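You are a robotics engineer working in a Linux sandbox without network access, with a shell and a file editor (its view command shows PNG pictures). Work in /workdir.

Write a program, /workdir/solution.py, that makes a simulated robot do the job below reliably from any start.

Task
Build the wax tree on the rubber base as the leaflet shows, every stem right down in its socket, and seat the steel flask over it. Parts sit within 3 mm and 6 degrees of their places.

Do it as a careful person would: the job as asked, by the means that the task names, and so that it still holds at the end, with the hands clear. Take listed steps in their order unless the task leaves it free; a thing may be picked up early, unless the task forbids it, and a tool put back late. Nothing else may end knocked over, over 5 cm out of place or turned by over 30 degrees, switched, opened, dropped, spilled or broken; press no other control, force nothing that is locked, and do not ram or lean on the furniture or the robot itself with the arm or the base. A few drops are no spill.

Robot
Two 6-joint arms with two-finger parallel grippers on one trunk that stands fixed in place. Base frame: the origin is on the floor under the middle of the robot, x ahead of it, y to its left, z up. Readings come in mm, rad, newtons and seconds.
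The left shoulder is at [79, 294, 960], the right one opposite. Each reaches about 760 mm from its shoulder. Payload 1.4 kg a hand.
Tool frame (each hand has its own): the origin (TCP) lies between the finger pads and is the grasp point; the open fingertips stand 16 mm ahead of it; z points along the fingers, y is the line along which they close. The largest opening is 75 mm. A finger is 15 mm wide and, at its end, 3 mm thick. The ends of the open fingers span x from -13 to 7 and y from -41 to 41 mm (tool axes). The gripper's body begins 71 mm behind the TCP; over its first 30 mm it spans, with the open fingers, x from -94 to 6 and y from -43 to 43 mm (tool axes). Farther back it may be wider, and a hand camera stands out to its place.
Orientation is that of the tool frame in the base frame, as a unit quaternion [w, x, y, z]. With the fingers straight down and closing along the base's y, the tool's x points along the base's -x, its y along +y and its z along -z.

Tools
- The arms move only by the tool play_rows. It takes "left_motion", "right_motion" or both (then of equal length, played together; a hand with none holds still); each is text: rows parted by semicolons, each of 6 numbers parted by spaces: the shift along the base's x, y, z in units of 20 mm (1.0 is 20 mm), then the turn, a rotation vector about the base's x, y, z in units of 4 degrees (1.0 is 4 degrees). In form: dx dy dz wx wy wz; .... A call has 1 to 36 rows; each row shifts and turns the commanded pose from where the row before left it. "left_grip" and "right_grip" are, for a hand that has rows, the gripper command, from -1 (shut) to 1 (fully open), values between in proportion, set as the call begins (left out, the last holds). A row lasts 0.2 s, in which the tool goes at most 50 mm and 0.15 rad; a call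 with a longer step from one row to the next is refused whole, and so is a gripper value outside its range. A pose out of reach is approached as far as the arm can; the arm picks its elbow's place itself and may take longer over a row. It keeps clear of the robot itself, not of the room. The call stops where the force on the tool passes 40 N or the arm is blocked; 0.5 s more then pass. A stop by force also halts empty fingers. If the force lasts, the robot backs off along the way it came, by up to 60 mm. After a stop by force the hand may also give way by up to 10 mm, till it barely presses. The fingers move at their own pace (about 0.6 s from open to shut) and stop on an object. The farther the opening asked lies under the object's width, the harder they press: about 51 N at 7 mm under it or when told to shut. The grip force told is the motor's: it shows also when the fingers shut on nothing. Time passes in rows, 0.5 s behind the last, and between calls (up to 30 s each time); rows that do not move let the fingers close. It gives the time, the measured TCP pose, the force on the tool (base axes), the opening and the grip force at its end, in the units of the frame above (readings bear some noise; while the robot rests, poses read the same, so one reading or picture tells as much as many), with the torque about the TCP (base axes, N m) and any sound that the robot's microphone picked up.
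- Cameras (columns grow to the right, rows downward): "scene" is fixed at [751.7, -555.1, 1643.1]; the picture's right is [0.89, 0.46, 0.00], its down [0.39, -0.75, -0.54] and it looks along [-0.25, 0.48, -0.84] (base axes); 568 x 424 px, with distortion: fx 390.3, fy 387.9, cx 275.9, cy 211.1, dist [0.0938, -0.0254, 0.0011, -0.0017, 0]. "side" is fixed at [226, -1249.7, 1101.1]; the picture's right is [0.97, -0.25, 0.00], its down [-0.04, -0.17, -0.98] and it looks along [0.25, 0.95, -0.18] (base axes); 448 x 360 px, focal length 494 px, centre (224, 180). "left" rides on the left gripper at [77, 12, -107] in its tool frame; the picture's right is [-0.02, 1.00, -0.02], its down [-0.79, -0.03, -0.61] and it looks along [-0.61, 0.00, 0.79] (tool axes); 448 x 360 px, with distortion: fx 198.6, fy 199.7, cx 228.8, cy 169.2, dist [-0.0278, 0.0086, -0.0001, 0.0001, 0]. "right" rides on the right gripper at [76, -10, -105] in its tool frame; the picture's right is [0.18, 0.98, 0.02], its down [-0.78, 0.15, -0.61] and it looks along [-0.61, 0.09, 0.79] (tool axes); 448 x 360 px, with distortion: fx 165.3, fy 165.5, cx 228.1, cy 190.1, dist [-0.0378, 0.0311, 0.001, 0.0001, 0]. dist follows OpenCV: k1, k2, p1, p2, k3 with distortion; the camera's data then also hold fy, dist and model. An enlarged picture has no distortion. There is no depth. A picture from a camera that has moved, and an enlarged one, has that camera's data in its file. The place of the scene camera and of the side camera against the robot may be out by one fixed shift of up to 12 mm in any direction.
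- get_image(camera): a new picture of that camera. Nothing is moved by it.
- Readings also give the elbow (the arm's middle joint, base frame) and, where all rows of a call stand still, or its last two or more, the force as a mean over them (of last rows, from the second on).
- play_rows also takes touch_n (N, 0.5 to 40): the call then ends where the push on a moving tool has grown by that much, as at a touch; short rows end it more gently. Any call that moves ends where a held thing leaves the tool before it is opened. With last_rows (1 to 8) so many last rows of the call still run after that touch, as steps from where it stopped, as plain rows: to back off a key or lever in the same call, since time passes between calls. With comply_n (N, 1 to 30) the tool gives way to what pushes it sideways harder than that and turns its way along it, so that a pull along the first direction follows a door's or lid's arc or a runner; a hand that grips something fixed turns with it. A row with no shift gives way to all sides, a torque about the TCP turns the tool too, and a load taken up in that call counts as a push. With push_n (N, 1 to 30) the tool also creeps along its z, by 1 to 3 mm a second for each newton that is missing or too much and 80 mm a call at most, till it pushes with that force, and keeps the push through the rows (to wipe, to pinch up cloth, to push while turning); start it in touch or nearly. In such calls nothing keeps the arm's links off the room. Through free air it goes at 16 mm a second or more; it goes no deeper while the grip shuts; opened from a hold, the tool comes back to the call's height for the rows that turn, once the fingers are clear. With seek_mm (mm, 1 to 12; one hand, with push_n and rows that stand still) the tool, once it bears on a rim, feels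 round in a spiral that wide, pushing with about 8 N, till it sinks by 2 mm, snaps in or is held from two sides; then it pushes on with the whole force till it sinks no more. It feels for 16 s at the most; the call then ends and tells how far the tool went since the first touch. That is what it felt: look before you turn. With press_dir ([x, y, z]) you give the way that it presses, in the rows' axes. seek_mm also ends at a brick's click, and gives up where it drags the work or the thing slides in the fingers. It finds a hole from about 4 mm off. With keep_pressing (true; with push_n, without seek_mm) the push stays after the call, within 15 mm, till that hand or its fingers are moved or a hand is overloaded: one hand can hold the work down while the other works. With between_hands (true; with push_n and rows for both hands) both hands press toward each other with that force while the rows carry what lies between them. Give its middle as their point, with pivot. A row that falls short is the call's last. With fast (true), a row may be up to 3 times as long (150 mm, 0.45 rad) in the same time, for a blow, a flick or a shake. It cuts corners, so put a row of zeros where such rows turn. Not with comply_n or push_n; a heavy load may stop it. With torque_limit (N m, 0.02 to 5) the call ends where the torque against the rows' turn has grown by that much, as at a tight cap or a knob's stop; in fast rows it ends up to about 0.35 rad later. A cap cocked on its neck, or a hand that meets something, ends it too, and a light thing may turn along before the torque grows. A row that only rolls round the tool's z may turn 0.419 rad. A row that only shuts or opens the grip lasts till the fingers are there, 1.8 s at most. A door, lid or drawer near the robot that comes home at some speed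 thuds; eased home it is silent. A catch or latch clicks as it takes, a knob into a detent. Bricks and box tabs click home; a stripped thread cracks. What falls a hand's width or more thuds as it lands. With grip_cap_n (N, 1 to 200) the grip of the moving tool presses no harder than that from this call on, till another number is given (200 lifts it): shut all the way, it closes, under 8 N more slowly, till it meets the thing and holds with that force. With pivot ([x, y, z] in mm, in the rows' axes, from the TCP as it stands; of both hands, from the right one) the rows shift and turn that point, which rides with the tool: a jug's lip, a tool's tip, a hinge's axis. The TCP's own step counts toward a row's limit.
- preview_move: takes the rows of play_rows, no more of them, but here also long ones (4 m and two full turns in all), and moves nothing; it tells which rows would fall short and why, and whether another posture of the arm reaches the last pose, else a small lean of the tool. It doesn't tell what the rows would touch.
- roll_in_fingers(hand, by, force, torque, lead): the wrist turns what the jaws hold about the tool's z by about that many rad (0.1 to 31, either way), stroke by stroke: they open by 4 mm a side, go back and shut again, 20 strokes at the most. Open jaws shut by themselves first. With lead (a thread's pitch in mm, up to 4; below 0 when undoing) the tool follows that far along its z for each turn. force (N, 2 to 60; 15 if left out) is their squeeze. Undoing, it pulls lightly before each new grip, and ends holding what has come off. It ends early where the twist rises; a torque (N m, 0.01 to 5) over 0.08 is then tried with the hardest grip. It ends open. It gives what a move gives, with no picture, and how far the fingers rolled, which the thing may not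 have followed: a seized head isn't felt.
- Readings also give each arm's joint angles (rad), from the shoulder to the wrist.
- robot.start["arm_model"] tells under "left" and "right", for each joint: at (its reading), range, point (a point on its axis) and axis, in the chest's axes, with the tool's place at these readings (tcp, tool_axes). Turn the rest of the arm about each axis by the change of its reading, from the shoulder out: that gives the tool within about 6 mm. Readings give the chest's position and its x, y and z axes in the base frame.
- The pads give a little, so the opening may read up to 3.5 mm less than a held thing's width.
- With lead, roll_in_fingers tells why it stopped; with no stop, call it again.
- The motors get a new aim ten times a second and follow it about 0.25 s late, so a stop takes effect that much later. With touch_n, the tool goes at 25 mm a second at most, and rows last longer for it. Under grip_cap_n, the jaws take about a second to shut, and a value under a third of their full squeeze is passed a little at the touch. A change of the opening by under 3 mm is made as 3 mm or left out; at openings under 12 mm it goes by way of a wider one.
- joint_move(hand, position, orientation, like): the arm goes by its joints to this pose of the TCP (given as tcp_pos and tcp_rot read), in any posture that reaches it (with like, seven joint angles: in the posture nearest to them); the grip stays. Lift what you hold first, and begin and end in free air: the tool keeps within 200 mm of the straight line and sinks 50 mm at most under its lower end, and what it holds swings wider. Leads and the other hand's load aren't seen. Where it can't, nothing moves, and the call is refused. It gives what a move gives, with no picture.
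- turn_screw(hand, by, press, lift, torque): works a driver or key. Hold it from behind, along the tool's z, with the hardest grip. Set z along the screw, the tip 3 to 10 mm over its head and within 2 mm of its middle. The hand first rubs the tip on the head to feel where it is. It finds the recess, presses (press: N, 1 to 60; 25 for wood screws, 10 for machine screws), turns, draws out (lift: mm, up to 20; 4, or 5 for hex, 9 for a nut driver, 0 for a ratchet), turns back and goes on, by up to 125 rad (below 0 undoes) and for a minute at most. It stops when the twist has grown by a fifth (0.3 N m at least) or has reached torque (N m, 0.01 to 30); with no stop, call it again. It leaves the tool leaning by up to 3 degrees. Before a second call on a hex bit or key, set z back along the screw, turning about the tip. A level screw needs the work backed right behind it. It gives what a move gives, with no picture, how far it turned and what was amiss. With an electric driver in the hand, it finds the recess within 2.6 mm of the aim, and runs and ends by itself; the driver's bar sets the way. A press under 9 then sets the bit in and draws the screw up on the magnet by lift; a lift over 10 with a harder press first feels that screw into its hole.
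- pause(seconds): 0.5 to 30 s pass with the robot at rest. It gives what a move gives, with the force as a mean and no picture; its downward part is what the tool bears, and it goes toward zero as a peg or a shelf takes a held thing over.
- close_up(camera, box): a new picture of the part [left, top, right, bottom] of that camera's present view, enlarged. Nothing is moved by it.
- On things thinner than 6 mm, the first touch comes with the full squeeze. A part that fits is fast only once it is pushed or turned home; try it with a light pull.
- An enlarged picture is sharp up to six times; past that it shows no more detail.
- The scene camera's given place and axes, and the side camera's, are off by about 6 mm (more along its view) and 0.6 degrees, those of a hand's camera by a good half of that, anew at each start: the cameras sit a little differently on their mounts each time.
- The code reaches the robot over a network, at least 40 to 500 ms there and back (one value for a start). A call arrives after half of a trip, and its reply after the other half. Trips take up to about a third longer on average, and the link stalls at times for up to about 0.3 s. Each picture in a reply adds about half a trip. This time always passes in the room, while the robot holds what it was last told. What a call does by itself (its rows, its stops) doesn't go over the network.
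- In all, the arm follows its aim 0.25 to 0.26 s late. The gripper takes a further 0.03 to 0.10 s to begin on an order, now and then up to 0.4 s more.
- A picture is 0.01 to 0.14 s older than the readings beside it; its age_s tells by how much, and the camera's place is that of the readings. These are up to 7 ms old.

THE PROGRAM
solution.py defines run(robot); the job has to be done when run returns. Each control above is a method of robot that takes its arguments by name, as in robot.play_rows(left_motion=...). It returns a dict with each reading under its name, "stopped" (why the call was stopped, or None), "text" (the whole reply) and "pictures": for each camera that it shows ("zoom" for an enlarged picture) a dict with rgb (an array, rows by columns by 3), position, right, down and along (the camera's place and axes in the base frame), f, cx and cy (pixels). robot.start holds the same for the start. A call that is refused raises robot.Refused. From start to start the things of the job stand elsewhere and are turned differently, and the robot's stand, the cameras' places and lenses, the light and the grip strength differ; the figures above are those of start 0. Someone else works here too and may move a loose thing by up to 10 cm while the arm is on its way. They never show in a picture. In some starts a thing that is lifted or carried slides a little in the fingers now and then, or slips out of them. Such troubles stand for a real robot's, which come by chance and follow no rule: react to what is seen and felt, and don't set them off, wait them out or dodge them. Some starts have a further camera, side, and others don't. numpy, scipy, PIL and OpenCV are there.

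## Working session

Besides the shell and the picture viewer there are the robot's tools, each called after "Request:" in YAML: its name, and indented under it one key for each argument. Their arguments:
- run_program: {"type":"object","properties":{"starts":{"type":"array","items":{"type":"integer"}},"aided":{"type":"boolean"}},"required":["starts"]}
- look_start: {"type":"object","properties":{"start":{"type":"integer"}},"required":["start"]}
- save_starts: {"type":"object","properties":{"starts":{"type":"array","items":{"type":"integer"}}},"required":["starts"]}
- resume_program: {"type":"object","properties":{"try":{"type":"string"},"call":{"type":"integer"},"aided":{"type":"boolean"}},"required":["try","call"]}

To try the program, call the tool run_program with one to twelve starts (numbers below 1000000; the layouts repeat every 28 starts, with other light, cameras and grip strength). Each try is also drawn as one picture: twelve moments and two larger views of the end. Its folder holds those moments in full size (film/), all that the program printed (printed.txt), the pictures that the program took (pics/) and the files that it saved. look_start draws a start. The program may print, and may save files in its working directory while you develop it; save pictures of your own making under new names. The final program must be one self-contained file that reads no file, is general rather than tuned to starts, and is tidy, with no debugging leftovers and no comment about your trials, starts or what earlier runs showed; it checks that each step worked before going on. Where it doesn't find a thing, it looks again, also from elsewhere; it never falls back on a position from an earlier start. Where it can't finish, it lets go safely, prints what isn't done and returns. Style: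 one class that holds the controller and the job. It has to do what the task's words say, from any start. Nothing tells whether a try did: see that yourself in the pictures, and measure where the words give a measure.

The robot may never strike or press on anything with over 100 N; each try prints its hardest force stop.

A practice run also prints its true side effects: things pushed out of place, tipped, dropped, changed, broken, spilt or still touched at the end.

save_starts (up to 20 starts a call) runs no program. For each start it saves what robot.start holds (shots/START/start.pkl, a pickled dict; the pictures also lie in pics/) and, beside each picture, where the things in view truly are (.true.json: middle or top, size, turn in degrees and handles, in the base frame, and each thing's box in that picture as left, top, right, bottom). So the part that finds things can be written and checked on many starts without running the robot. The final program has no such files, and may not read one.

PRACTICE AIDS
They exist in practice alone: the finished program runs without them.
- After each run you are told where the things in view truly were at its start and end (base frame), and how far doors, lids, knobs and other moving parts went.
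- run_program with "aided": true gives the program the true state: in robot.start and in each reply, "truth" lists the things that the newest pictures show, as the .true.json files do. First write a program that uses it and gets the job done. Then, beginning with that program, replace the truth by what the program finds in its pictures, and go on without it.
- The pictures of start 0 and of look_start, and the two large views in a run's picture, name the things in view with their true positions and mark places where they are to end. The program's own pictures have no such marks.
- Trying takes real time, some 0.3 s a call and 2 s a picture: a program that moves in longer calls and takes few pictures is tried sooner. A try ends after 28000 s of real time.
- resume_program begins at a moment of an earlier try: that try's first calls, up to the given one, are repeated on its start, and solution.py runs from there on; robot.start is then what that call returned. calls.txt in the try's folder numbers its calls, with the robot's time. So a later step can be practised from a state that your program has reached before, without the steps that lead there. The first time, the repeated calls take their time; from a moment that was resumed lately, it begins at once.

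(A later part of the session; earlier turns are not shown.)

```bash
cd /workdir && ls && wc -l src/*.py dev/*.py && cat mk.sh lg.sh rs.sh
```

```text
__pycache__
data
dev
lg.sh
mk.sh
pics
rs.sh
runs
shots
solution.py
src
start0
v
   151 src/a_geom.py
   148 src/b_kinds.py
   246 src/c_vision.py
   267 src/d_arm.py
   140 src/e_belief.py
   247 src/f_look.py
   140 src/g_move.py
   238 src/h_hand.py
   127 src/i_plan.py
   185 src/j_job.py
    22 dev/a1.py
    25 dev/a2.py
    15 dev/crop.py
   102 dev/debug.py
    32 dev/e1.py
    30 dev/e2.py
    28 dev/e3.py
    44 dev/e4.py
    21 dev/e5.py
    31 dev/e6.py
     6 dev/ed.py
    43 dev/fake.py
    15 dev/fdraw.py
    30 dev/ffit.py
    14 dev/film.py
    10 dev/flfit.py
    25 dev/g1.py
    12 dev/g2.py
    12 dev/g3.py
    17 dev/g4.py
    43 dev/gfit.py
    14 dev/kerr.py
    45 dev/kin.py
    16 dev/lib.py
    22 dev/m1.py
     2 dev/m2.py
    11 dev/m3.py
    15 dev/mont.py
     8 dev/p1.py
    13 dev/p2.py
    11 dev/p3.py
    35 dev/rfit.py
    27 dev/shapes_p.py
    25 dev/stats.py
    15 dev/t1.py
    24 dev/t2.py
     7 dev/t3.py
     5 dev/x1.py
    27 dev/x2.py
    34 dev/x3.py
    18 dev/x4.py
    24 dev/x5.py
     4 dev/x6.py
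    19 dev/x7.py
    12 dev/xs.py
  2899 total
#!/bin/sh
cat src/[a-y]_*.py dev/debug.py dev/$1.py > solution.py && python3 -m py_compile solution.py
#!/bin/sh
# lg.sh RUN [from to] : log without measurement lines (or with, in a call range)
d=$(ls -d runs/*$1 | tail -1)
if [ -z "$2" ]; then grep -v '^    ' $d/log.txt; else awk -v a=$2 -v b=$3 'match($0,/\[[0-9]+\]/){n=substr($0,RSTART+1,RLENGTH-2)+0} n>=a&&n<=b' $d/log.txt; fi | sed 's/  */ /g; s/\[ /[/g; s/\.\([] ]\)/\1/g' | cut -c1-170
#!/bin/sh
# rs.sh RUN CALL [python statements] : solution.py that resumes from a checkpoint
d=$(ls -d runs/*$1 | tail -1)
python3 - "$d" "$2" "${3:-b.build()}" > dev/xr.py <<'PY'
import sys,base64
print(f"def main(b):\n    load_state(b,base64.b64decode(STATE)); b.robot.n={sys.argv[2]}\n    {sys.argv[3]}")
print('STATE=',base64.b64encode(open(f'{sys.argv[1]}/ck/{sys.argv[2]}.pkl','rb').read()))
import pickle,zlib,numpy as np
st=pickle.load(open(sys.argv[1]+'/tape.pkl','rb'))[0]
for p in st['pictures'].values(): p['rgb']=np.zeros_like(p['rgb'])
print('START=pickle.loads(zlib.decompress(base64.b64decode(',base64.b64encode(zlib.compress(pickle.dumps(st))),')))')
PY
./mk.sh xr
```

```bash
cd /workdir && cat src/a_geom.py src/b_kinds.py
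```

```text
import contextlib
import functools
import itertools
import types

import cv2
import numpy as np
from scipy.linalg import block_diag
from scipy.optimize import linear_sum_assignment
from scipy.spatial import KDTree
from scipy.spatial.transform import Rotation

DEG = np.pi / 180
X, Y, Z = np.eye(3)
Record = type("Record", (types.SimpleNamespace,), {"__eq__": object.__eq__, "__hash__": object.__hash__})


# ---------------------------------------------------------------- rigid motions

def unit(v):
    return v / np.maximum(np.linalg.norm(v, axis=-1, keepdims=True), 1e-12)


def skew(v):
    return np.array([[0, -v[2], v[1]], [v[2], 0, -v[0]], [-v[1], v[0], 0]])


def pose(R=np.eye(3), p=(0, 0, 0)):
    T = np.eye(4)
    T[:3, :3], T[:3, 3] = R, p
    return T


def shift(p):
    return pose(p=p)


def turn(w):
    """The pose that turns by a rotation vector."""
    return pose(cv2.Rodrigues(np.array(w, float))[0])


def rotvec(T):
    return Rotation.from_matrix(T[..., :3, :3]).as_rotvec()


def inverse(T):
    return np.linalg.inv(T)


def apply(T, points):
    """Points moved by one pose, or by each of several poses."""
    return np.asarray(points) @ np.swapaxes(T[..., :3, :3], -1, -2) + (T[:3, 3] if T.ndim == 2 else T[:, None, :3, 3])


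def nudge(T, twist):
    """T moved by a small shift and turn that are given in its own axes."""
    return T @ shift(twist[:3]) @ turn(twist[3:])


def difference(A, B):
    """The nudge that takes A to B."""
    T = inverse(A) @ B
    return np.r_[T[:3, 3], rotvec(T)]


def adjoint(T):
    R = T[:3, :3]
    return np.block([[R, skew(T[:3, 3]) @ R], [np.zeros((3, 3)), R]])


def between(A, B, share):
    """The pose that lies this share of the straight way from A to B."""
    R = turn(share * rotvec(B @ inverse(A)))[:3, :3] @ A[:3, :3]
    return pose(R, A[:3, 3] + share * (B[:3, 3] - A[:3, 3]))


def gap(A, B):
    """Distance (mm) and angle (rad) between two poses."""
    return np.linalg.norm(A[:3, 3] - B[:3, 3]), np.linalg.norm(rotvec(A @ inverse(B)))


def spread(mm, degrees, T=np.eye(4)):
    """Covariance of a pose T from its standard deviations along and about the axes that T is given in."""
    root = np.kron(np.eye(2), T[:3, :3].T) * np.r_[np.ones(3) * mm, np.ones(3) * degrees * DEG]
    return root @ root.T


# ---------------------------------------------------------------- shapes

def loft(loops, hollow=False):
    """Closed surface through loops of points: capped, or joined end to end if hollow."""
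    loops = np.asarray(loops, float)
    k, n = loops.shape[:2]
    faces = []
    for a, i in itertools.product(range(k if hollow else k - 1), range(n)):
        b, j = (a + 1) % k, (i + 1) % n
        faces += [(a * n + i, a * n + j, b * n + j), (a * n + i, b * n + j, b * n + i)]
    if not hollow:
        last = (k - 1) * n
        for i in range(1, n - 1):
            faces += [(0, i + 1, i), (last, last + i, last + i + 1)]
    points, faces = loops.reshape(-1, 3), np.array(faces)
    return points, faces if np.linalg.det(points[faces]).sum() > 0 else faces[:, ::-1]


def lathe(profile, sides, T=np.eye(4), hollow=False, oval=1.0):
    """A (radius, height) profile turned about z. With 4 sides the radius is half a square's width."""
    angle = (np.arange(sides) + 0.5) * 2 * np.pi / sides
    circle = np.c_[np.cos(angle), oval * np.sin(angle), 0 * angle] / np.cos(np.pi / sides) ** (1 if sides == 4 else 0.5)
    return loft([apply(T, r * circle + z * Z) for r, z in profile], hollow)


def cuboid(low, high):
    corners = [(low[0], low[1]), (high[0], low[1]), (high[0], high[1]), (low[0], high[1])]
    return loft([[(x, y, z) for x, y in corners] for z in (low[2], high[2])])


def mesh(*solids):
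    """Joins solids and lists each edge with its two faces."""
    starts = np.cumsum([0] + [len(points) for points, _ in solids])
    points = np.vstack([points for points, _ in solids])
    faces = np.vstack([faces + start for (_, faces), start in zip(solids, starts)])
    corners = points[faces]
    normals = unit(np.cross(corners[:, 1] - corners[:, 0], corners[:, 2] - corners[:, 0]))
    owner = {(f[i], f[(i + 1) % 3]): k for k, f in enumerate(faces.tolist()) for i in range(3)}
    edges = np.array([(a, b, k, owner[b, a]) for (a, b), k in owner.items() if a < b])
    bend = np.sum(normals[edges[:, 2]] * normals[edges[:, 3]], axis=1)
    edges, bend = edges[bend < 0.99999], bend[bend < 0.99999]
    middle = (points.min(0) + points.max(0)) / 2
    return Record(points=points, faces=faces, normals=normals, edges=edges, sharp=bend < np.cos(38 * DEG),
                  middle=middle, radius=np.linalg.norm(points - middle, axis=1).max())


@functools.lru_cache
def studs(shape, spacing):
    """Points spread evenly over a shape's surface."""
    points = [shape.points]
    for corners in shape.points[shape.faces]:
        n = int(np.ptp(corners, axis=0).max() / spacing * 1.5) + 1
        points.append(np.array([(i, j, n - i - j) for i in range(n + 1) for j in range(n + 1 - i)]) @ corners / n)
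    points = np.vstack(points)
    points = points[np.argsort(-np.linalg.norm(points - shape.middle, axis=1))]
    tree, keep = KDTree(points), np.ones(len(points), bool)
    for i, point in enumerate(points):
        if keep[i]:
            keep[tree.query_ball_point(point, 0.8 * spacing)] = False
            keep[i] = True
    return points[keep]


# ---------------------------------------------------------------- the parts (mm)

SOCKETS = [turn(k * 90 * DEG * Z) @ shift([15.11, 0, 13.64]) @ turn(35 * DEG * Y) for k in range(4)]
SOCKET_DEPTH = 8.0
HUB_HEIGHT = 34.0
BASE_HEIGHT = 22.0
SPRUE_LENGTH = 121.0
SPRUE_DEPTH = 16.0
RACK_HEIGHT = 17.0
DISH_HEIGHT = 6.2
FINGER = np.array([(-71, -94, 26), (-66, -94.7, 26), (-52, -58.3, 25.5), (-25, -34.8, 13.7), (-10.2, -22.7, 7.7),
                   (14, -4.5, 3.2), (16, -2, 2.7)])  # at each z: the least x and the thickness


def pinches(places, width, spots, cost=0.0, rough=False, opening=19.0, press=0.0):
    """Grips that close along the y of each place, coming from all round it with the fingers wider by opening.

    spots lists where on the pads (x, z) the place may lie, and at what cost. A rough grip
    is good for fetching a thing but not for fitting it; it is aimed lower by press, to touch the bench.
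    """
    return [Record(T=place @ turn(angle * DEG * Y) @ shift([-x, 0, -z]), width=width, opening=opening, cost=cost + extra, rough=rough, press=press)
            for place in places for angle in range(0, 360, 10) for x, z, extra in spots]


def wall_pinches(radius, height, width, spot, angles):
    return pinches([turn(a * DEG * Z) @ shift([0, radius, height]) @ turn(flip * Z) for a in angles for flip in (0, np.pi)], width, [spot])


def rest(T=np.eye(4), holder=0.0, wobble=0.3):
    """A way to lie on the bench, or to stand in a holder of some height, leaning by some degrees."""
    return Record(T=T, holder=holder, wobble=wobble, doubt=spread((15, 15, 1.5 if holder else 0.3), (wobble, wobble, 12), T))


def define(name, colour, solids, grips, rests, spacing, folds, squeeze, catch, length=0.0):
    """A kind of part, with the ways to grip it and the ways in which it may lie on the bench.

    folds is its symmetry about z and squeeze the grip (N) that suits it. Its tip lies by length under
    its origin, and finds its way into a seat from as far off as catch.
    """
    shape = mesh(*solids)
    for way in rests:
        way.yaws = np.arange(0, 360 / (folds if abs(way.T[2, 2]) > 0.9 else 1), 15) * DEG
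        hidden = np.array([-np.inf, -np.inf, way.holder - way.T[2, 3] if way.holder else -np.inf])
        way.seen = Record(colour=colour, shape=mesh(*[(np.maximum(points, hidden + 0.01 * points * Z), faces) for points, faces in solids]))
    return Record(name=name, colour=colour, shape=shape, studs=studs(shape, spacing), rests=rests, squeeze=squeeze, catch=catch, tip=-length * Z,
                  twins=np.array([turn(2 * np.pi * k / folds * Z) for k in range(folds)]),
                  grips=Record(**{key: np.array([vars(grip)[key] for grip in grips]) for key in vars(grips[0])}))


def define_ring(name, colour, radius, width, rounding, head=(), head_width=0.0):
    """A ring pattern: its middle is the origin, its stem points down z, and y goes through its hole."""
    length = radius + 13
    corners = [(radius - rounding, 1), (8.65 + rounding, 1), (8.65 + rounding, -1), (radius - rounding, -1)]
    profile = [(r + rounding * np.cos(angle), side * (width / 2 - rounding) + rounding * np.sin(angle))
               for k, (r, side) in enumerate(corners) for angle in (k + np.arange(4) / 3) * 90 * DEG]
    solids = [lathe(profile, 32, turn(90 * DEG * X), hollow=True), *head,
              lathe([(1.17, -length), (1.47, 0.3 - length), (1.47, 1 - radius)], 12)]
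    grips = pinches([pose()], width, [(5, 14, 0), (10, 11, 0.2), (0, 15, 0.3), (4, 18, 0.8), (-4, 18, 1.2), (3, 21, 1.8)])
    for grip in grips if head else ():
        x, y, z = apply(inverse(grip.T), head[0][0]).T
        if np.any((np.abs(y) > width / 2) & (x < 8) & (x > np.interp(z, *FINGER.T[:2]) - 1.3) & (z < 17)):
            grip.width, grip.cost = head_width, grip.cost + 1
    grips += pinches([turn(angle * DEG * Y) @ shift((radius - 2.2) * X) @ turn(side * 90 * DEG * Z) for angle in range(-30, 46, 15) for side in (1, -1)],
                     radius - 7, [(-1, 14, 0.3), (2, 13.8, 0), (5, 14.5, 0.3), (7.8, 13.6, 2)], rough=True, opening=10.5)
    grips += pinches([shift((4.5 - length) * Z) @ turn(angle * DEG * Y) @ turn(90 * DEG * Z) for angle in (-12, 0, 12)],
                     3, [(-1, 14.5, 0), (2.5, 14.5, 0), (6, 14.8, 0)], rough=True, opening=12, press=1.5)
    lean = max(head_width - width, 0) / 4 / radius
    rests = [rest(shift((width / 2 + radius * lean) * Z) @ turn((90 * DEG - lean) * X), wobble=1.5),
             rest(shift((length + 7) * Z), RACK_HEIGHT, 2)]
    if head:
        rests.append(rest(shift(head[-1][0][:, 2].max() * Z) @ turn(np.pi * X)))
    return define(name, colour, solids, grips, rests, spacing=3, folds=2, squeeze=20, catch=1.0, length=length)


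SIGNET = define_ring("signet ring", "green", 11.45, 6.1, 0.9, head_width=10.8, head=[
    lathe([(6.45, 10.27), (6.95, 10.77), (6.95, 12.95), (6.45, 13.45)], 20, oval=0.777)])
BAND = define_ring("wide band", "blue", 10.93, 7.9, 0.7)
SOLITAIRE = define_ring("solitaire", "purple", 10.35, 3.95, 0.6, head_width=6.7, head=[
    lathe([(2.95, 10.3), (3.35, 10.7), (3.35, 11.9)], 12),
    *[lathe([(0.65, 11.4), (0.65, 14.6)], 6, turn(k * 60 * DEG * Z) @ shift(2.6 * X)) for k in range(6)]])
HUB = define("hub", "red",
             [lathe([(8.05, 0), (8.05, HUB_HEIGHT), (6.0, HUB_HEIGHT), (5.15, 33.15), (5.15, 0)], 4, hollow=True),
              *[lathe([(3.57, -11), (3.57, 0), (2.45, 0), (1.6, -0.85), (1.6, -8)], 16, T) for T in SOCKETS]],
             pinches([shift(28 * Z)], 16.1, [(1, 9, 0), (1, 14, 1.5)])
             + pinches([shift(30 * Z) @ turn(a * DEG * Z) @ turn(4 * DEG * Y) for a in range(15, 90, 15)], 22, [(2, 14, 0)], 3, rough=True), [rest()],
             spacing=3.5, folds=4, squeeze=8, catch=1.3)
SPRUE = define("sprue", "red", [lathe([(4.15, 0), (4.95, 0.8), (4.95, SPRUE_LENGTH - 1.45), (3.5, SPRUE_LENGTH)], 4)],
               [grip for z, cost in ((70, 0), (90, 0.3), (110, 0.8))
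                for grip in pinches([shift(z * Z)], 9.9, [(-2, 3, 0), (1, 12, 1.5)], cost)],
               [rest(shift(4.95 * Z) @ turn(90 * DEG * X) @ shift(-60 * Z)), rest(shift(8 * Z), 28, 1)], spacing=5, folds=4, squeeze=20, catch=0.9)
BASE = define("base", "black",
              [lathe([(56, 0.8), (56, 20), (53, 20), (50.5, 17.3), (50.5, DISH_HEIGHT), (22, DISH_HEIGHT), (13, BASE_HEIGHT)], 64),
               lathe([(5.05, BASE_HEIGHT - 1), (5.05, BASE_HEIGHT + 0.02)], 4)],
              wall_pinches(53.2, 16.5, 5.5, (1, 9, 0), range(0, 90, 15)), [rest()],
              spacing=7, folds=4, squeeze=200, catch=5)
FLASK = define("flask", "steel", [lathe([(50, 0), (50, 150), (48, 150), (48, 0)], 64, hollow=True)],
               wall_pinches(49, 140, 2, (-1, 5, 0), [0]), [rest()],
               spacing=10, folds=24, squeeze=200, catch=2)
TIERS = (SIGNET, BAND, SOLITAIRE)
PARTS = (BASE, FLASK, SPRUE) + 3 * (HUB,) + 4 * TIERS


def make_seat(kind, parent, T, depth, clear=0.0):
    """A part's place on another. It goes in by depth, and is clear of the tree when lifted by clear."""
    return Record(kind=kind, parent=parent, T=T, depth=depth, clear=max(clear, depth))


@functools.cache
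def sprue_seat(base):
    return make_seat(SPRUE, base, shift((BASE_HEIGHT - SPRUE_DEPTH) * Z), SPRUE_DEPTH)


@functools.cache
def hub_seat(sprue, tier):
    height = SPRUE_DEPTH + tier * HUB_HEIGHT
    return make_seat(HUB, sprue, shift(height * Z), SPRUE_LENGTH - height)


@functools.cache
def ring_seats(hub, kind):
    return [make_seat(kind, hub, T @ shift(-kind.tip - SOCKET_DEPTH * Z), SOCKET_DEPTH) for T in SOCKETS]


@functools.cache
def flask_seat(base):
    return make_seat(FLASK, base, shift(DISH_HEIGHT * Z), 14, 132)


def cheapest_grip(kind, costs):
    """The best grip in a table of costs by twin and grip."""
    twin, k = np.unravel_index(costs.argmin(), costs.shape)
    return Record(**{key: column[k] for key, column in vars(kind.grips).items()} | {"T": kind.twins[twin] @ kind.grips.T[k]})


@functools.lru_cache
def fingers(width, margin=0):
    """The two fingers at an opening, in the tool's frame, with a margin round the pads."""
    hollows = (4.8, 4.8, 2.5, 1.3, 0, 0, 0)
    return mesh(*[loft([[(x, side * (width / 2 + y), z) for x, y in ((7 + margin, inner), (7 + margin, outer), (least, outer), (least, inner))]
                        for (z, least, outer), inner in zip(FINGER + margin * np.array([1, -0.7, 0.3]), hollows)]) for side in (1, -1)])


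@functools.lru_cache
def holder(height):
    """The wood round a part that stands in a holder."""
    return mesh(cuboid((-21, -21, 0), (21, 21, height)))
```

```bash
cd /workdir && cat src/c_vision.py src/e_belief.py
```

```text
# ---------------------------------------------------------------- finding a shape's pose in a picture

GLARE = 0.25  # pixels by which a bright background eats into an outline


def lens_of(picture):
    return Record(f=picture["f"], centre=np.array([picture["cx"], picture["cy"]]) - 0.5,
                  size=np.array(picture["rgb"].shape[1::-1]))


def view_of(picture, camera, scale=1):
    view = lens_of(picture)
    view.f, view.centre, view.size = scale * view.f, scale * (view.centre + 0.5) - 0.5, scale * view.size
    view.image = cv2.GaussianBlur(cv2.resize(picture["rgb"], tuple(view.size)).astype(np.float32), (0, 0), 0.7)
    view.camera, view.tints, view.fields = camera, {}, {}
    view.rgb = cv2.resize(picture["rgb"], tuple(view.size))  # DEV
    return view


def tint(view, colour):
    """How much each pixel looks like a wax colour: above 0 where it does."""
    if colour not in view.tints:
        r, g, b = np.moveaxis(np.log(view.image + 12), 2, 0)
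        view.tints[colour] = {"red": lambda: np.minimum(r - g - 0.3, r - g - 0.8 * np.abs(g - b - 0.03) - 0.24),
                              "green": lambda: np.minimum(g - r - 0.3, 2 * (g - b)),
                              "blue": lambda: np.minimum(np.minimum(b - g - 0.12, b - r - 0.35), 2 * (g - r)),
                              "purple": lambda: np.minimum(b - g - 0.15, 2 * (r - g))}[colour]()
    return view.tints[colour]


def pixels(view, points):
    """Where points, given in the camera's frame, show in the picture."""
    return view.f * points[..., :2] / np.maximum(points[..., 2:], 1.0) + view.centre


def in_view(view, points, border=0.0):
    uv = pixels(view, points) / view.size
    return (points[..., 2] > 30) & ((uv > border) & (uv < 1 - border)).all(-1)


def rays(view, uv):
    xy = (np.atleast_2d(uv) - view.centre) / view.f
    return np.c_[xy, np.ones(len(xy))]


def first_hits(triangles, directions):
    """For each ray from the origin, one over how far along it the first triangle is met; 0 for none."""
    planes = np.cross(np.roll(triangles, -1, 1), np.roll(triangles, -2, 1))
    volume = np.sum(planes[:, 0] * triangles[:, 0], axis=1)
    facing = volume < -1e-6
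    a, b, c = np.moveaxis(planes[facing] / volume[facing, None, None], 1, 0).astype(np.float32) @ directions.T.astype(np.float32)
    return np.where((a >= 0) & (b >= 0) & (c >= 0), a + b + c, 0).max(0, initial=0)


def nearness(triangles, directions):
    """For each ray of a camera the inverse depth of the first triangle that it meets, 0 for none."""
    ahead = triangles[..., 2].min(1) > 1
    flat = triangles[..., :2] / np.maximum(triangles[..., 2:], 1)
    beside = ((flat.min(1) > directions[:, :2].max(0)) | (flat.max(1) < directions[:, :2].min(0))).any(1)
    return first_hits(triangles[~(ahead & beside)], directions)


def visible_share(points, eyes, scenery):
    """For each of many eyes, the share of some points that the scenery does not hide."""
    triangles = np.vstack([apply(item.T, item.shape.points)[item.shape.faces] for item in scenery])
    return np.mean([first_hits(triangles - point, eyes - point) < 1 for point in points], axis=0)


def nearest_few(points, focus):
    return points[np.argsort(np.linalg.norm(points - focus, axis=1))[np.arange(9) ** 2]]


def occluders(scenery, eye, middle, radius, colour=None):
    """Triangles, in the frame of a camera at eye, of what shows near a ball; and whether they have this colour."""
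    back = inverse(eye)
    centres = apply(back, [middle] + [item.middle for item in scenery])
    cones = np.arcsin(np.minimum(np.array([radius] + [item.radius for item in scenery]) / np.linalg.norm(centres, axis=1), 1))
    near = np.arccos(np.clip(unit(centres) @ unit(centres[0]), -1, 1)) < cones + cones[0]
    return [(apply(back @ item.T, item.shape.points)[item.shape.faces], item.colour == colour)
            for item in itertools.compress(scenery, near[1:])]


def prop(shape, T, colour="", owner=None):
    """An item of scenery: something that may hide a thing."""
    return Record(shape=shape, T=T, colour=colour, owner=owner, middle=apply(T, shape.middle),
                  radius=shape.radius * np.linalg.norm(T[:3, 0]))


def contour(view, shape, T, others=(), creases=True, step=3.0):
    """Points along the visible edges of a shape at pose T in the camera's frame.

    others lists (triangles, has the same colour) of what else is in view. Points of the outline,
    where the colour ends, are told from those on inner edges; their normals point outwards.
    A face that is seen at a glancing angle mirrors the room, so its colour can't be counted on.
    """
    points = apply(T, shape.points)
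    facing = -np.sum((shape.normals @ T[:3, :3].T) * unit(points[shape.faces[:, 0]]), axis=1)[shape.edges[:, 2:]]
    left, right = facing.T > 0
    glancing = ((facing > 0) & (facing < 0.4)).any(1) & shape.sharp
    chosen = ((left != right) | (left & shape.sharp & (creases | glancing))) & (points[shape.edges[:, :2], 2].min(1) > 20)
    ends = np.where(left[chosen, None], shape.edges[chosen, :2], shape.edges[chosen, 1::-1])
    along = np.diff(pixels(view, points[ends]), axis=1)[:, 0]
    length = np.linalg.norm(along, axis=1)
    total = np.cumsum(length)
    marks = np.arange(step / 2, length.sum() - 1e-6, max(min(step, length.sum() / 120), 1.2, length.sum() / 900))
    index = np.searchsorted(total, marks)
    share = ((total[index] - marks) / length[index])[:, None]
    ends, glancing = ends[index], glancing[chosen][index]
    local = share * shape.points[ends[:, 0]] + (1 - share) * shape.points[ends[:, 1]]
    normal = unit(along[index][:, ::-1] * [-1, 1])
    seen = apply(T, local)
    uv = pixels(view, seen)
    keep = ((uv > 3) & (uv < view.size - 4)).all(1)
    outline = np.zeros(len(uv), bool)
    if keep.any():
        probes = rays(view, np.vstack([uv[keep] + k * normal[keep] for k in (0.3, 2.5, -2.5)]))
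        limit = 1 / (seen[keep, 2] - 0.6)
        own = nearness(points[shape.faces], probes[:2 * keep.sum()]).reshape(2, -1)
        visible, free = own[0] < limit, own[1] == 0
        for triangles, alike in others:
            near = nearness(triangles, probes).reshape(3, -1)
            visible &= near.max(0) < limit
            free &= (near[1] == 0) | (not alike)
        outline[keep] = free
        keep[keep] = visible & (free | creases | glancing[keep])
    return Record(local=local[keep], uv=uv[keep], normal=normal[keep], outline=outline[keep], glancing=glancing[keep],
                  ends=ends[keep], share=share[keep],  # DEV
                  )


def image_motion(view, T, local):
    """How the pixels of a shape's points move with a nudge of its pose: (points, 2, 6)."""
    seen = apply(T, local)
    lens = np.zeros((len(seen), 2, 3))
    lens[:, 0, 0] = lens[:, 1, 1] = 1
    lens[:, :, 2] = -seen[:, :2] / seen[:, 2:]
    sliding = (lens * (view.f / seen[:, 2, None, None])) @ T[:3, :3]
    return np.concatenate([sliding, np.cross(local[:, None], sliding)], axis=2)


def find_edges(view, colour, edge, reach):
    """For each contour point: how far along its normal the picture has that edge, and whether it has one."""
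    steps = np.arange(-reach - 3, reach + 3.1, 0.5)
    grid = (edge.uv[:, None] + steps[:, None] * edge.normal[:, None]).astype(np.float32)

    def sample(image):
        return cv2.remap(image, grid, None, cv2.INTER_CUBIC, borderMode=cv2.BORDER_REPLICATE)

    colours = sample(view.image)
    change = (colours[:, 7:-3] - colours[:, 3:-7]) / (colours[:, 5:-5].mean(2, keepdims=True) + 25)
    strength = np.linalg.norm(change, axis=2)
    worth = np.minimum(strength / 0.25, 1) * (strength > 0.05)
    if colour == "black":
        worth[edge.outline] *= change[edge.outline].sum(2) > 0.2
    elif colour != "steel":
        wax = sample(tint(view, colour))
        inside, outside = wax[:, :-10], wax[:, 10:]
        ends_here = (inside - outside > 0.06) & (outside < 0.05) & (inside > -0.3)
        may_end = (outside < 0.05) & (np.maximum.accumulate(inside, axis=1) > outside + 0.03)
        worth[edge.outline] *= np.where(edge.glancing[:, None], may_end, ends_here * np.minimum(inside - outside, 0.4))[edge.outline]
    before, here, after = strength[:, :-2], strength[:, 1:-1], strength[:, 2:]
    steps = steps[6:-6]
    worth = worth[:, 1:-1] * ((here >= before) & (here > after)) * np.exp(-0.5 * (steps / reach) ** 2)
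    pick = np.arange(len(worth)), worth.argmax(1)
    curve = np.minimum(before[pick] - 2 * here[pick] + after[pick], -1e-6)
    return steps[pick[1]] + np.clip(0.25 * (before[pick] - after[pick]) / curve, -0.3, 0.3), worth[pick] > 0


def fit_pose(view, kind, guess, doubt, others=(), twist=np.zeros(6), reaches=(9, 5, 3, 2, 1.5)):
    """Pulls a shape's edges onto those of the picture, starting from a guess with covariance doubt."""
    state = np.r_[twist, 0.0]  # the last entry is how much the lens fattens the outline
    prior = np.zeros((7, 7))
    prior[:6, :6], prior[6, 6] = doubt, 0.25 ** 2
    for reach in reaches:
        edge = contour(view, kind.shape, nudge(guess, state[:6]), others, reach <= 3 or kind.colour == "steel")
        if len(edge.uv) < 15:
            return None
        offset, found = find_edges(view, kind.colour, edge, reach)
        target = edge.uv + (offset + GLARE * edge.outline)[:, None] * edge.normal
        for width in (1.0, 0.6, 0.35, 0.3):
            T = nudge(guess, state[:6])
            slope = np.c_[np.einsum("ni,nij->nj", edge.normal, image_motion(view, T, edge.local)), edge.outline]
            miss = np.sum((target - pixels(view, apply(T, edge.local))) * edge.normal, 1) - state[6] * edge.outline
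            weight = found / (1 + (miss / (width * reach)) ** 2) ** 2 / max(1.0, reach / 3) ** 2
            weight *= np.where(edge.outline, 1.0, 0.5)
            info = slope.T @ (weight[:, None] * slope)
            state = prior @ np.linalg.solve(np.eye(7) + info @ prior, slope.T @ (weight * miss) + info @ state)
    good = found & (np.abs(miss) < 1.0)
    judged = edge.outline if edge.outline.sum() >= 15 and kind.colour != "steel" else np.ones_like(good)
    return Record(guess=guess, twist=state[:6], T=nudge(guess, state[:6]), quality=good[judged].mean(),
                  support=good.sum(), share=good.mean(),
                  edge=edge, target=target, good=good, weight=weight, miss=miss, slope=slope, bias=state[6],  # DEV
                  info=info[:6, :6] - np.outer(info[6, :6], info[6, :6]) / (info[6, 6] + 1 / prior[6, 6]))


def plain_area(view, rows, columns):
    """Mask of the area without edges in which most of some pixels lie."""
    shade = np.log(cv2.GaussianBlur(view.image, (0, 0), 2) + 15)
    slope = np.linalg.norm([cv2.Sobel(shade, cv2.CV_32F, *way) / 8 for way in ((1, 0), (0, 1))], axis=(0, 3))
    areas = cv2.connectedComponents(cv2.erode((slope < 0.014).astype(np.uint8), np.ones((7, 7))), connectivity=4)[1]
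    chosen = 1 + np.bincount(areas[rows, columns], minlength=2)[1:].argmax()
    return cv2.dilate((areas == chosen).astype(np.uint8), np.ones((13, 13)))


def edge_field(view, colour):
    """The direction of the picture's outlines at half size; for steel, as the doubled angle."""
    if colour not in view.fields:
        plain = colour in ("black", "steel")
        image = np.log(view.image.mean(2) + 20) * -4 if plain else np.clip(4 * tint(view, colour), -0.6, 0.6)
        image = cv2.GaussianBlur(cv2.resize(image, None, fx=0.5, fy=0.5, interpolation=cv2.INTER_AREA), (0, 0), 0.7)
        field = -(cv2.Sobel(image, cv2.CV_32F, 1, 0) + 1j * cv2.Sobel(image, cv2.CV_32F, 0, 1))
        if colour == "steel":
            field = field ** 2 / (np.abs(field) + 1e-6)
        field /= np.abs(field) + 0.7
        view.fields[colour] = cv2.GaussianBlur(np.dstack([field.real, field.imag]).astype(np.float32), (0, 0), 1.0)
    return view.fields[colour]


def slide_outline(view, kind, guess, doubt, others=()):
    """Slides a shape's outline over the picture; gives the best match and the nudge that explains it."""
    edge = contour(view, kind.shape, guess, others, kind.colour == "steel", step=5.0)
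    if len(edge.uv) < 10:
        return -1.0, np.zeros(6)
    motion = image_motion(view, guess, edge.local).mean(0)
    wander = motion @ doubt @ motion.T + 4 * np.eye(2)
    reach = int(min(2 * np.sqrt(wander.diagonal().max()), 130)) + 1
    direction = edge.normal @ [1, 1j]
    direction = direction ** 2 if kind.colour == "steel" else direction * edge.outline / max(edge.outline.mean(), 0.1)
    cell = (edge.uv / 2).astype(int)
    low, high = cell.min(0), cell.max(0) + 1
    template = np.zeros((*(high - low)[::-1], 2), np.float32)
    np.add.at(template, tuple((cell - low).T[::-1]), np.c_[direction.real, direction.imag] / len(cell))
    field = np.pad(edge_field(view, kind.colour), ((reach, reach + 1), (reach, reach + 1), (0, 0)))
    match = cv2.matchTemplate(field[low[1]:high[1] + 2 * reach, low[0]:high[0] + 2 * reach], template, cv2.TM_CCORR)
    moves = 2.0 * np.dstack(np.meshgrid(*[np.arange(-reach, reach + 1)] * 2)).reshape(-1, 2)
    match = match.ravel() - 0.008 * np.sum(moves @ np.linalg.inv(wander) * moves, axis=1)
    return match.max(), doubt @ motion.T @ np.linalg.solve(wander, moves[match.argmax()])


def search_pose(view, kind, guesses, doubt, others=(), tries=3):
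    """The best fit of a shape among several guesses at its pose, or None."""
    slid = sorted(((*slide_outline(view, kind, T, doubt, others), T) for T in guesses), key=lambda s: -s[0])
    fits = [fit_pose(view, kind, T, doubt, others, twist) for match, twist, T in slid[:tries] if match > 0.05]
    return max(filter(None, fits), key=lambda fit: fit.quality + fit.share, default=None)


# ---------------------------------------------------------------- the robot at work

class WaxTreeBuilder:
    """Builds the wax tree. One Kalman filter holds where the cameras, the hands and all parts are."""

    def __init__(self, robot):
        self.robot, self.frames, self.doubt = robot, [], np.zeros((0, 0))
        self.random = np.random.default_rng(0)
        self.bench = self.add_frame(Record(), None, shift(BENCH_HEIGHT * Z), spread((0, 0, 30), (0.05, 0.05, 0)))
        self.arms = [self.add_arm(name) for name in ("left", "right")]
        self.arms[0].other, self.arms[1].other = self.arms[::-1]
        self.fixed_cameras = [self.add_camera(name, None, camera_pose(picture), spread(10, 0.6))
                              for name, picture in sorted(robot.start["pictures"].items()) if name in ("scene", "side")]
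        self.things = [self.add_frame(Record(kind=kind, found=False, seat=None, seated=False), self.bench, pose(), spread(0, 0)) for kind in PARTS]
        self.base = self.things[0]
        self.base.checked = False
        self.bare = np.zeros(BENCH_GRID.shape[:2], int)  # how many pictures showed the bench there
        self.clutter = self.unseen = np.full(self.bare.shape, LEVELS[-1])  # how tall an unknown thing there might be
        self.doubted, self.troubled, self.failures = [], False, 0
        self.take_readings(robot.start)

    # ------------------------------------------------------------ what is where

    def add_frame(self, frame, parent, T, doubt):
        frame.parent, frame.T, frame.motion = parent, T, np.eye(6)
        frame.slot = slice(len(self.doubt), len(self.doubt) + len(doubt))
        self.doubt = block_diag(self.doubt, doubt)
        self.frames.append(frame)
        return frame

    def add_camera(self, name, parent, T, doubt):
        return self.add_frame(Record(name=name, lens=lens_of(self.robot.start["pictures"][name])), parent, T, doubt)

    def add_arm(self, name):
        """An arm's joints differ from their readings by a slowly changing offset and by their play."""
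        arm = describe_arm(name, self.robot.start)
        arm.sent = tool_pose(self.robot.start, name)
        arm.read = arm.goal = arm.home = joints(arm, arm.sent)
        arm.errors, arm.trim, arm.lead, arm.friction = np.zeros((2, 6)), np.zeros(6), np.zeros(6), np.zeros(6)
        arm.load = arm.way_out = None
        self.add_frame(arm, None, arm.sent, np.diag(np.r_[JOINT_OFFSET, JOINT_PLAY] ** 2))
        arm.camera = self.add_camera(name, arm, arm.mount, spread(3, 0.4))
        arm.lookouts = lookouts(arm, self.random)
        return arm

    def take_readings(self, reply):
        for arm in self.arms:
            read = joints(arm, tool_pose(reply, arm.name))
            moved = np.abs(read - arm.read)
            kept = np.r_[np.ones(6), np.full(6, np.exp(-moved.max() / 0.02))]
            arm.errors *= kept.reshape(2, 6)
            self.doubt[arm.slot] *= kept[:, None]
            self.doubt[:, arm.slot] *= kept
            self.loosen(arm, np.diag(np.r_[JOINT_DRIFT ** 2 * moved.max(), JOINT_PLAY ** 2 * (1 - kept[6:] ** 2)]))
            arm.read, arm.width, arm.force = read, reply[f"{arm.name}_gripper_width"], np.array(reply[f"{arm.name}_ft_force"])
            self.refresh(arm)

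    def refresh(self, arm):
        arm.q = arm.read + arm.errors.sum(0)
        arm.T, arm.motion = tool_at(arm, arm.q), np.tile(tool_motion(arm, arm.q), 2)

    def world(self, frame):
        return frame.T if frame.parent is None else self.world(frame.parent) @ frame.T

    def sensitivity(self, frame):
        """How a frame is nudged by each entry of the filter's state."""
        J = np.zeros((6, len(self.doubt)))
        J[:, frame.slot] = frame.motion
        return J if frame.parent is None else J + adjoint(inverse(frame.T)) @ self.sensitivity(frame.parent)

    def relation(self, frame, to):
        T = inverse(self.world(to)) @ self.world(frame)
        return T, self.sensitivity(frame) - adjoint(inverse(T)) @ self.sensitivity(to)

    def loosen(self, frame, doubt):
        self.doubt[frame.slot, frame.slot] += doubt

    def attach(self, thing, parent):
        """From now on a thing moves with another frame."""
        thing.T, J = self.relation(thing, parent)
        thing.parent = parent
        self.doubt[thing.slot] = J @ self.doubt
        self.doubt[:, thing.slot] = self.doubt @ J.T

    def relabel(self, thing, T):
        """Turns the frame of a thing that has nothing attached to it."""
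        thing.T = thing.T @ T
        self.doubt[thing.slot] = adjoint(inverse(T)) @ self.doubt[thing.slot]
        self.doubt[:, thing.slot] = self.doubt[:, thing.slot] @ adjoint(inverse(T)).T

    def unsettle(self, thing, amount=1.0):
        """Allows for a thing, and all that carries it, having been moved by a touch."""
        if thing.parent in self.things:
            self.loosen(thing, amount ** 2 * (spread(0.4, 2) if thing.kind in TIERS else spread(0.15, 0.5)))
            self.unsettle(thing.parent, amount)
        elif thing.parent is self.bench:
            lean, spin = thing.rest.wobble / 3, 40 / thing.kind.shape.radius
            self.loosen(thing, amount ** 2 * spread((0.8, 0.8, 0.1), (lean, lean, spin), thing.T))
        else:
            lever = adjoint(inverse(thing.T) @ shift(8 * Z))
            self.loosen(thing, amount ** 2 * lever @ spread((0.4, 0.15, 0.4), (0.6, 1.5, 0.6)) @ lever.T)

    def assume(self, thing, parent, T, doubt):
        """Forgets where a thing was and starts from a guess."""
        thing.parent, thing.T = parent, T
        self.doubt[thing.slot] = self.doubt[:, thing.slot] = 0
        self.loosen(thing, doubt)

    def learn(self, J, noise, info, pull):
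        """Takes a measured pose, in information form, into the filter. J is its sensitivity."""
        cross = self.doubt @ J.T
        gain = cross @ np.linalg.inv(np.eye(6) + info @ (J @ cross + noise))
        change = gain @ pull
        self.doubt -= gain @ info @ cross.T
        self.doubt = (self.doubt + self.doubt.T) / 2
        for frame in self.frames:
            if hasattr(frame, "errors"):
                frame.errors += change[frame.slot].reshape(2, 6)
                self.refresh(frame)
            else:
                frame.T = nudge(frame.T, change[frame.slot])

    def lose(self, thing):
        thing.found, thing.seat, thing.seated = False, None, False
        for arm in self.arms:
            arm.load = None if arm.load is thing else arm.load

    def surface(self, thing):
        return apply(self.world(thing), thing.kind.studs)

    def middle(self, thing):
        return apply(self.world(thing), thing.kind.shape.middle)

    def carried_by(self, frame):
        """The parts that sit on a frame, and those that sit on them."""
        return [part for thing in self.known() if thing.parent is frame for part in [thing] + self.carried_by(thing)]

    def known(self, *but):
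        return [thing for thing in self.things if thing.found and thing not in but]
```

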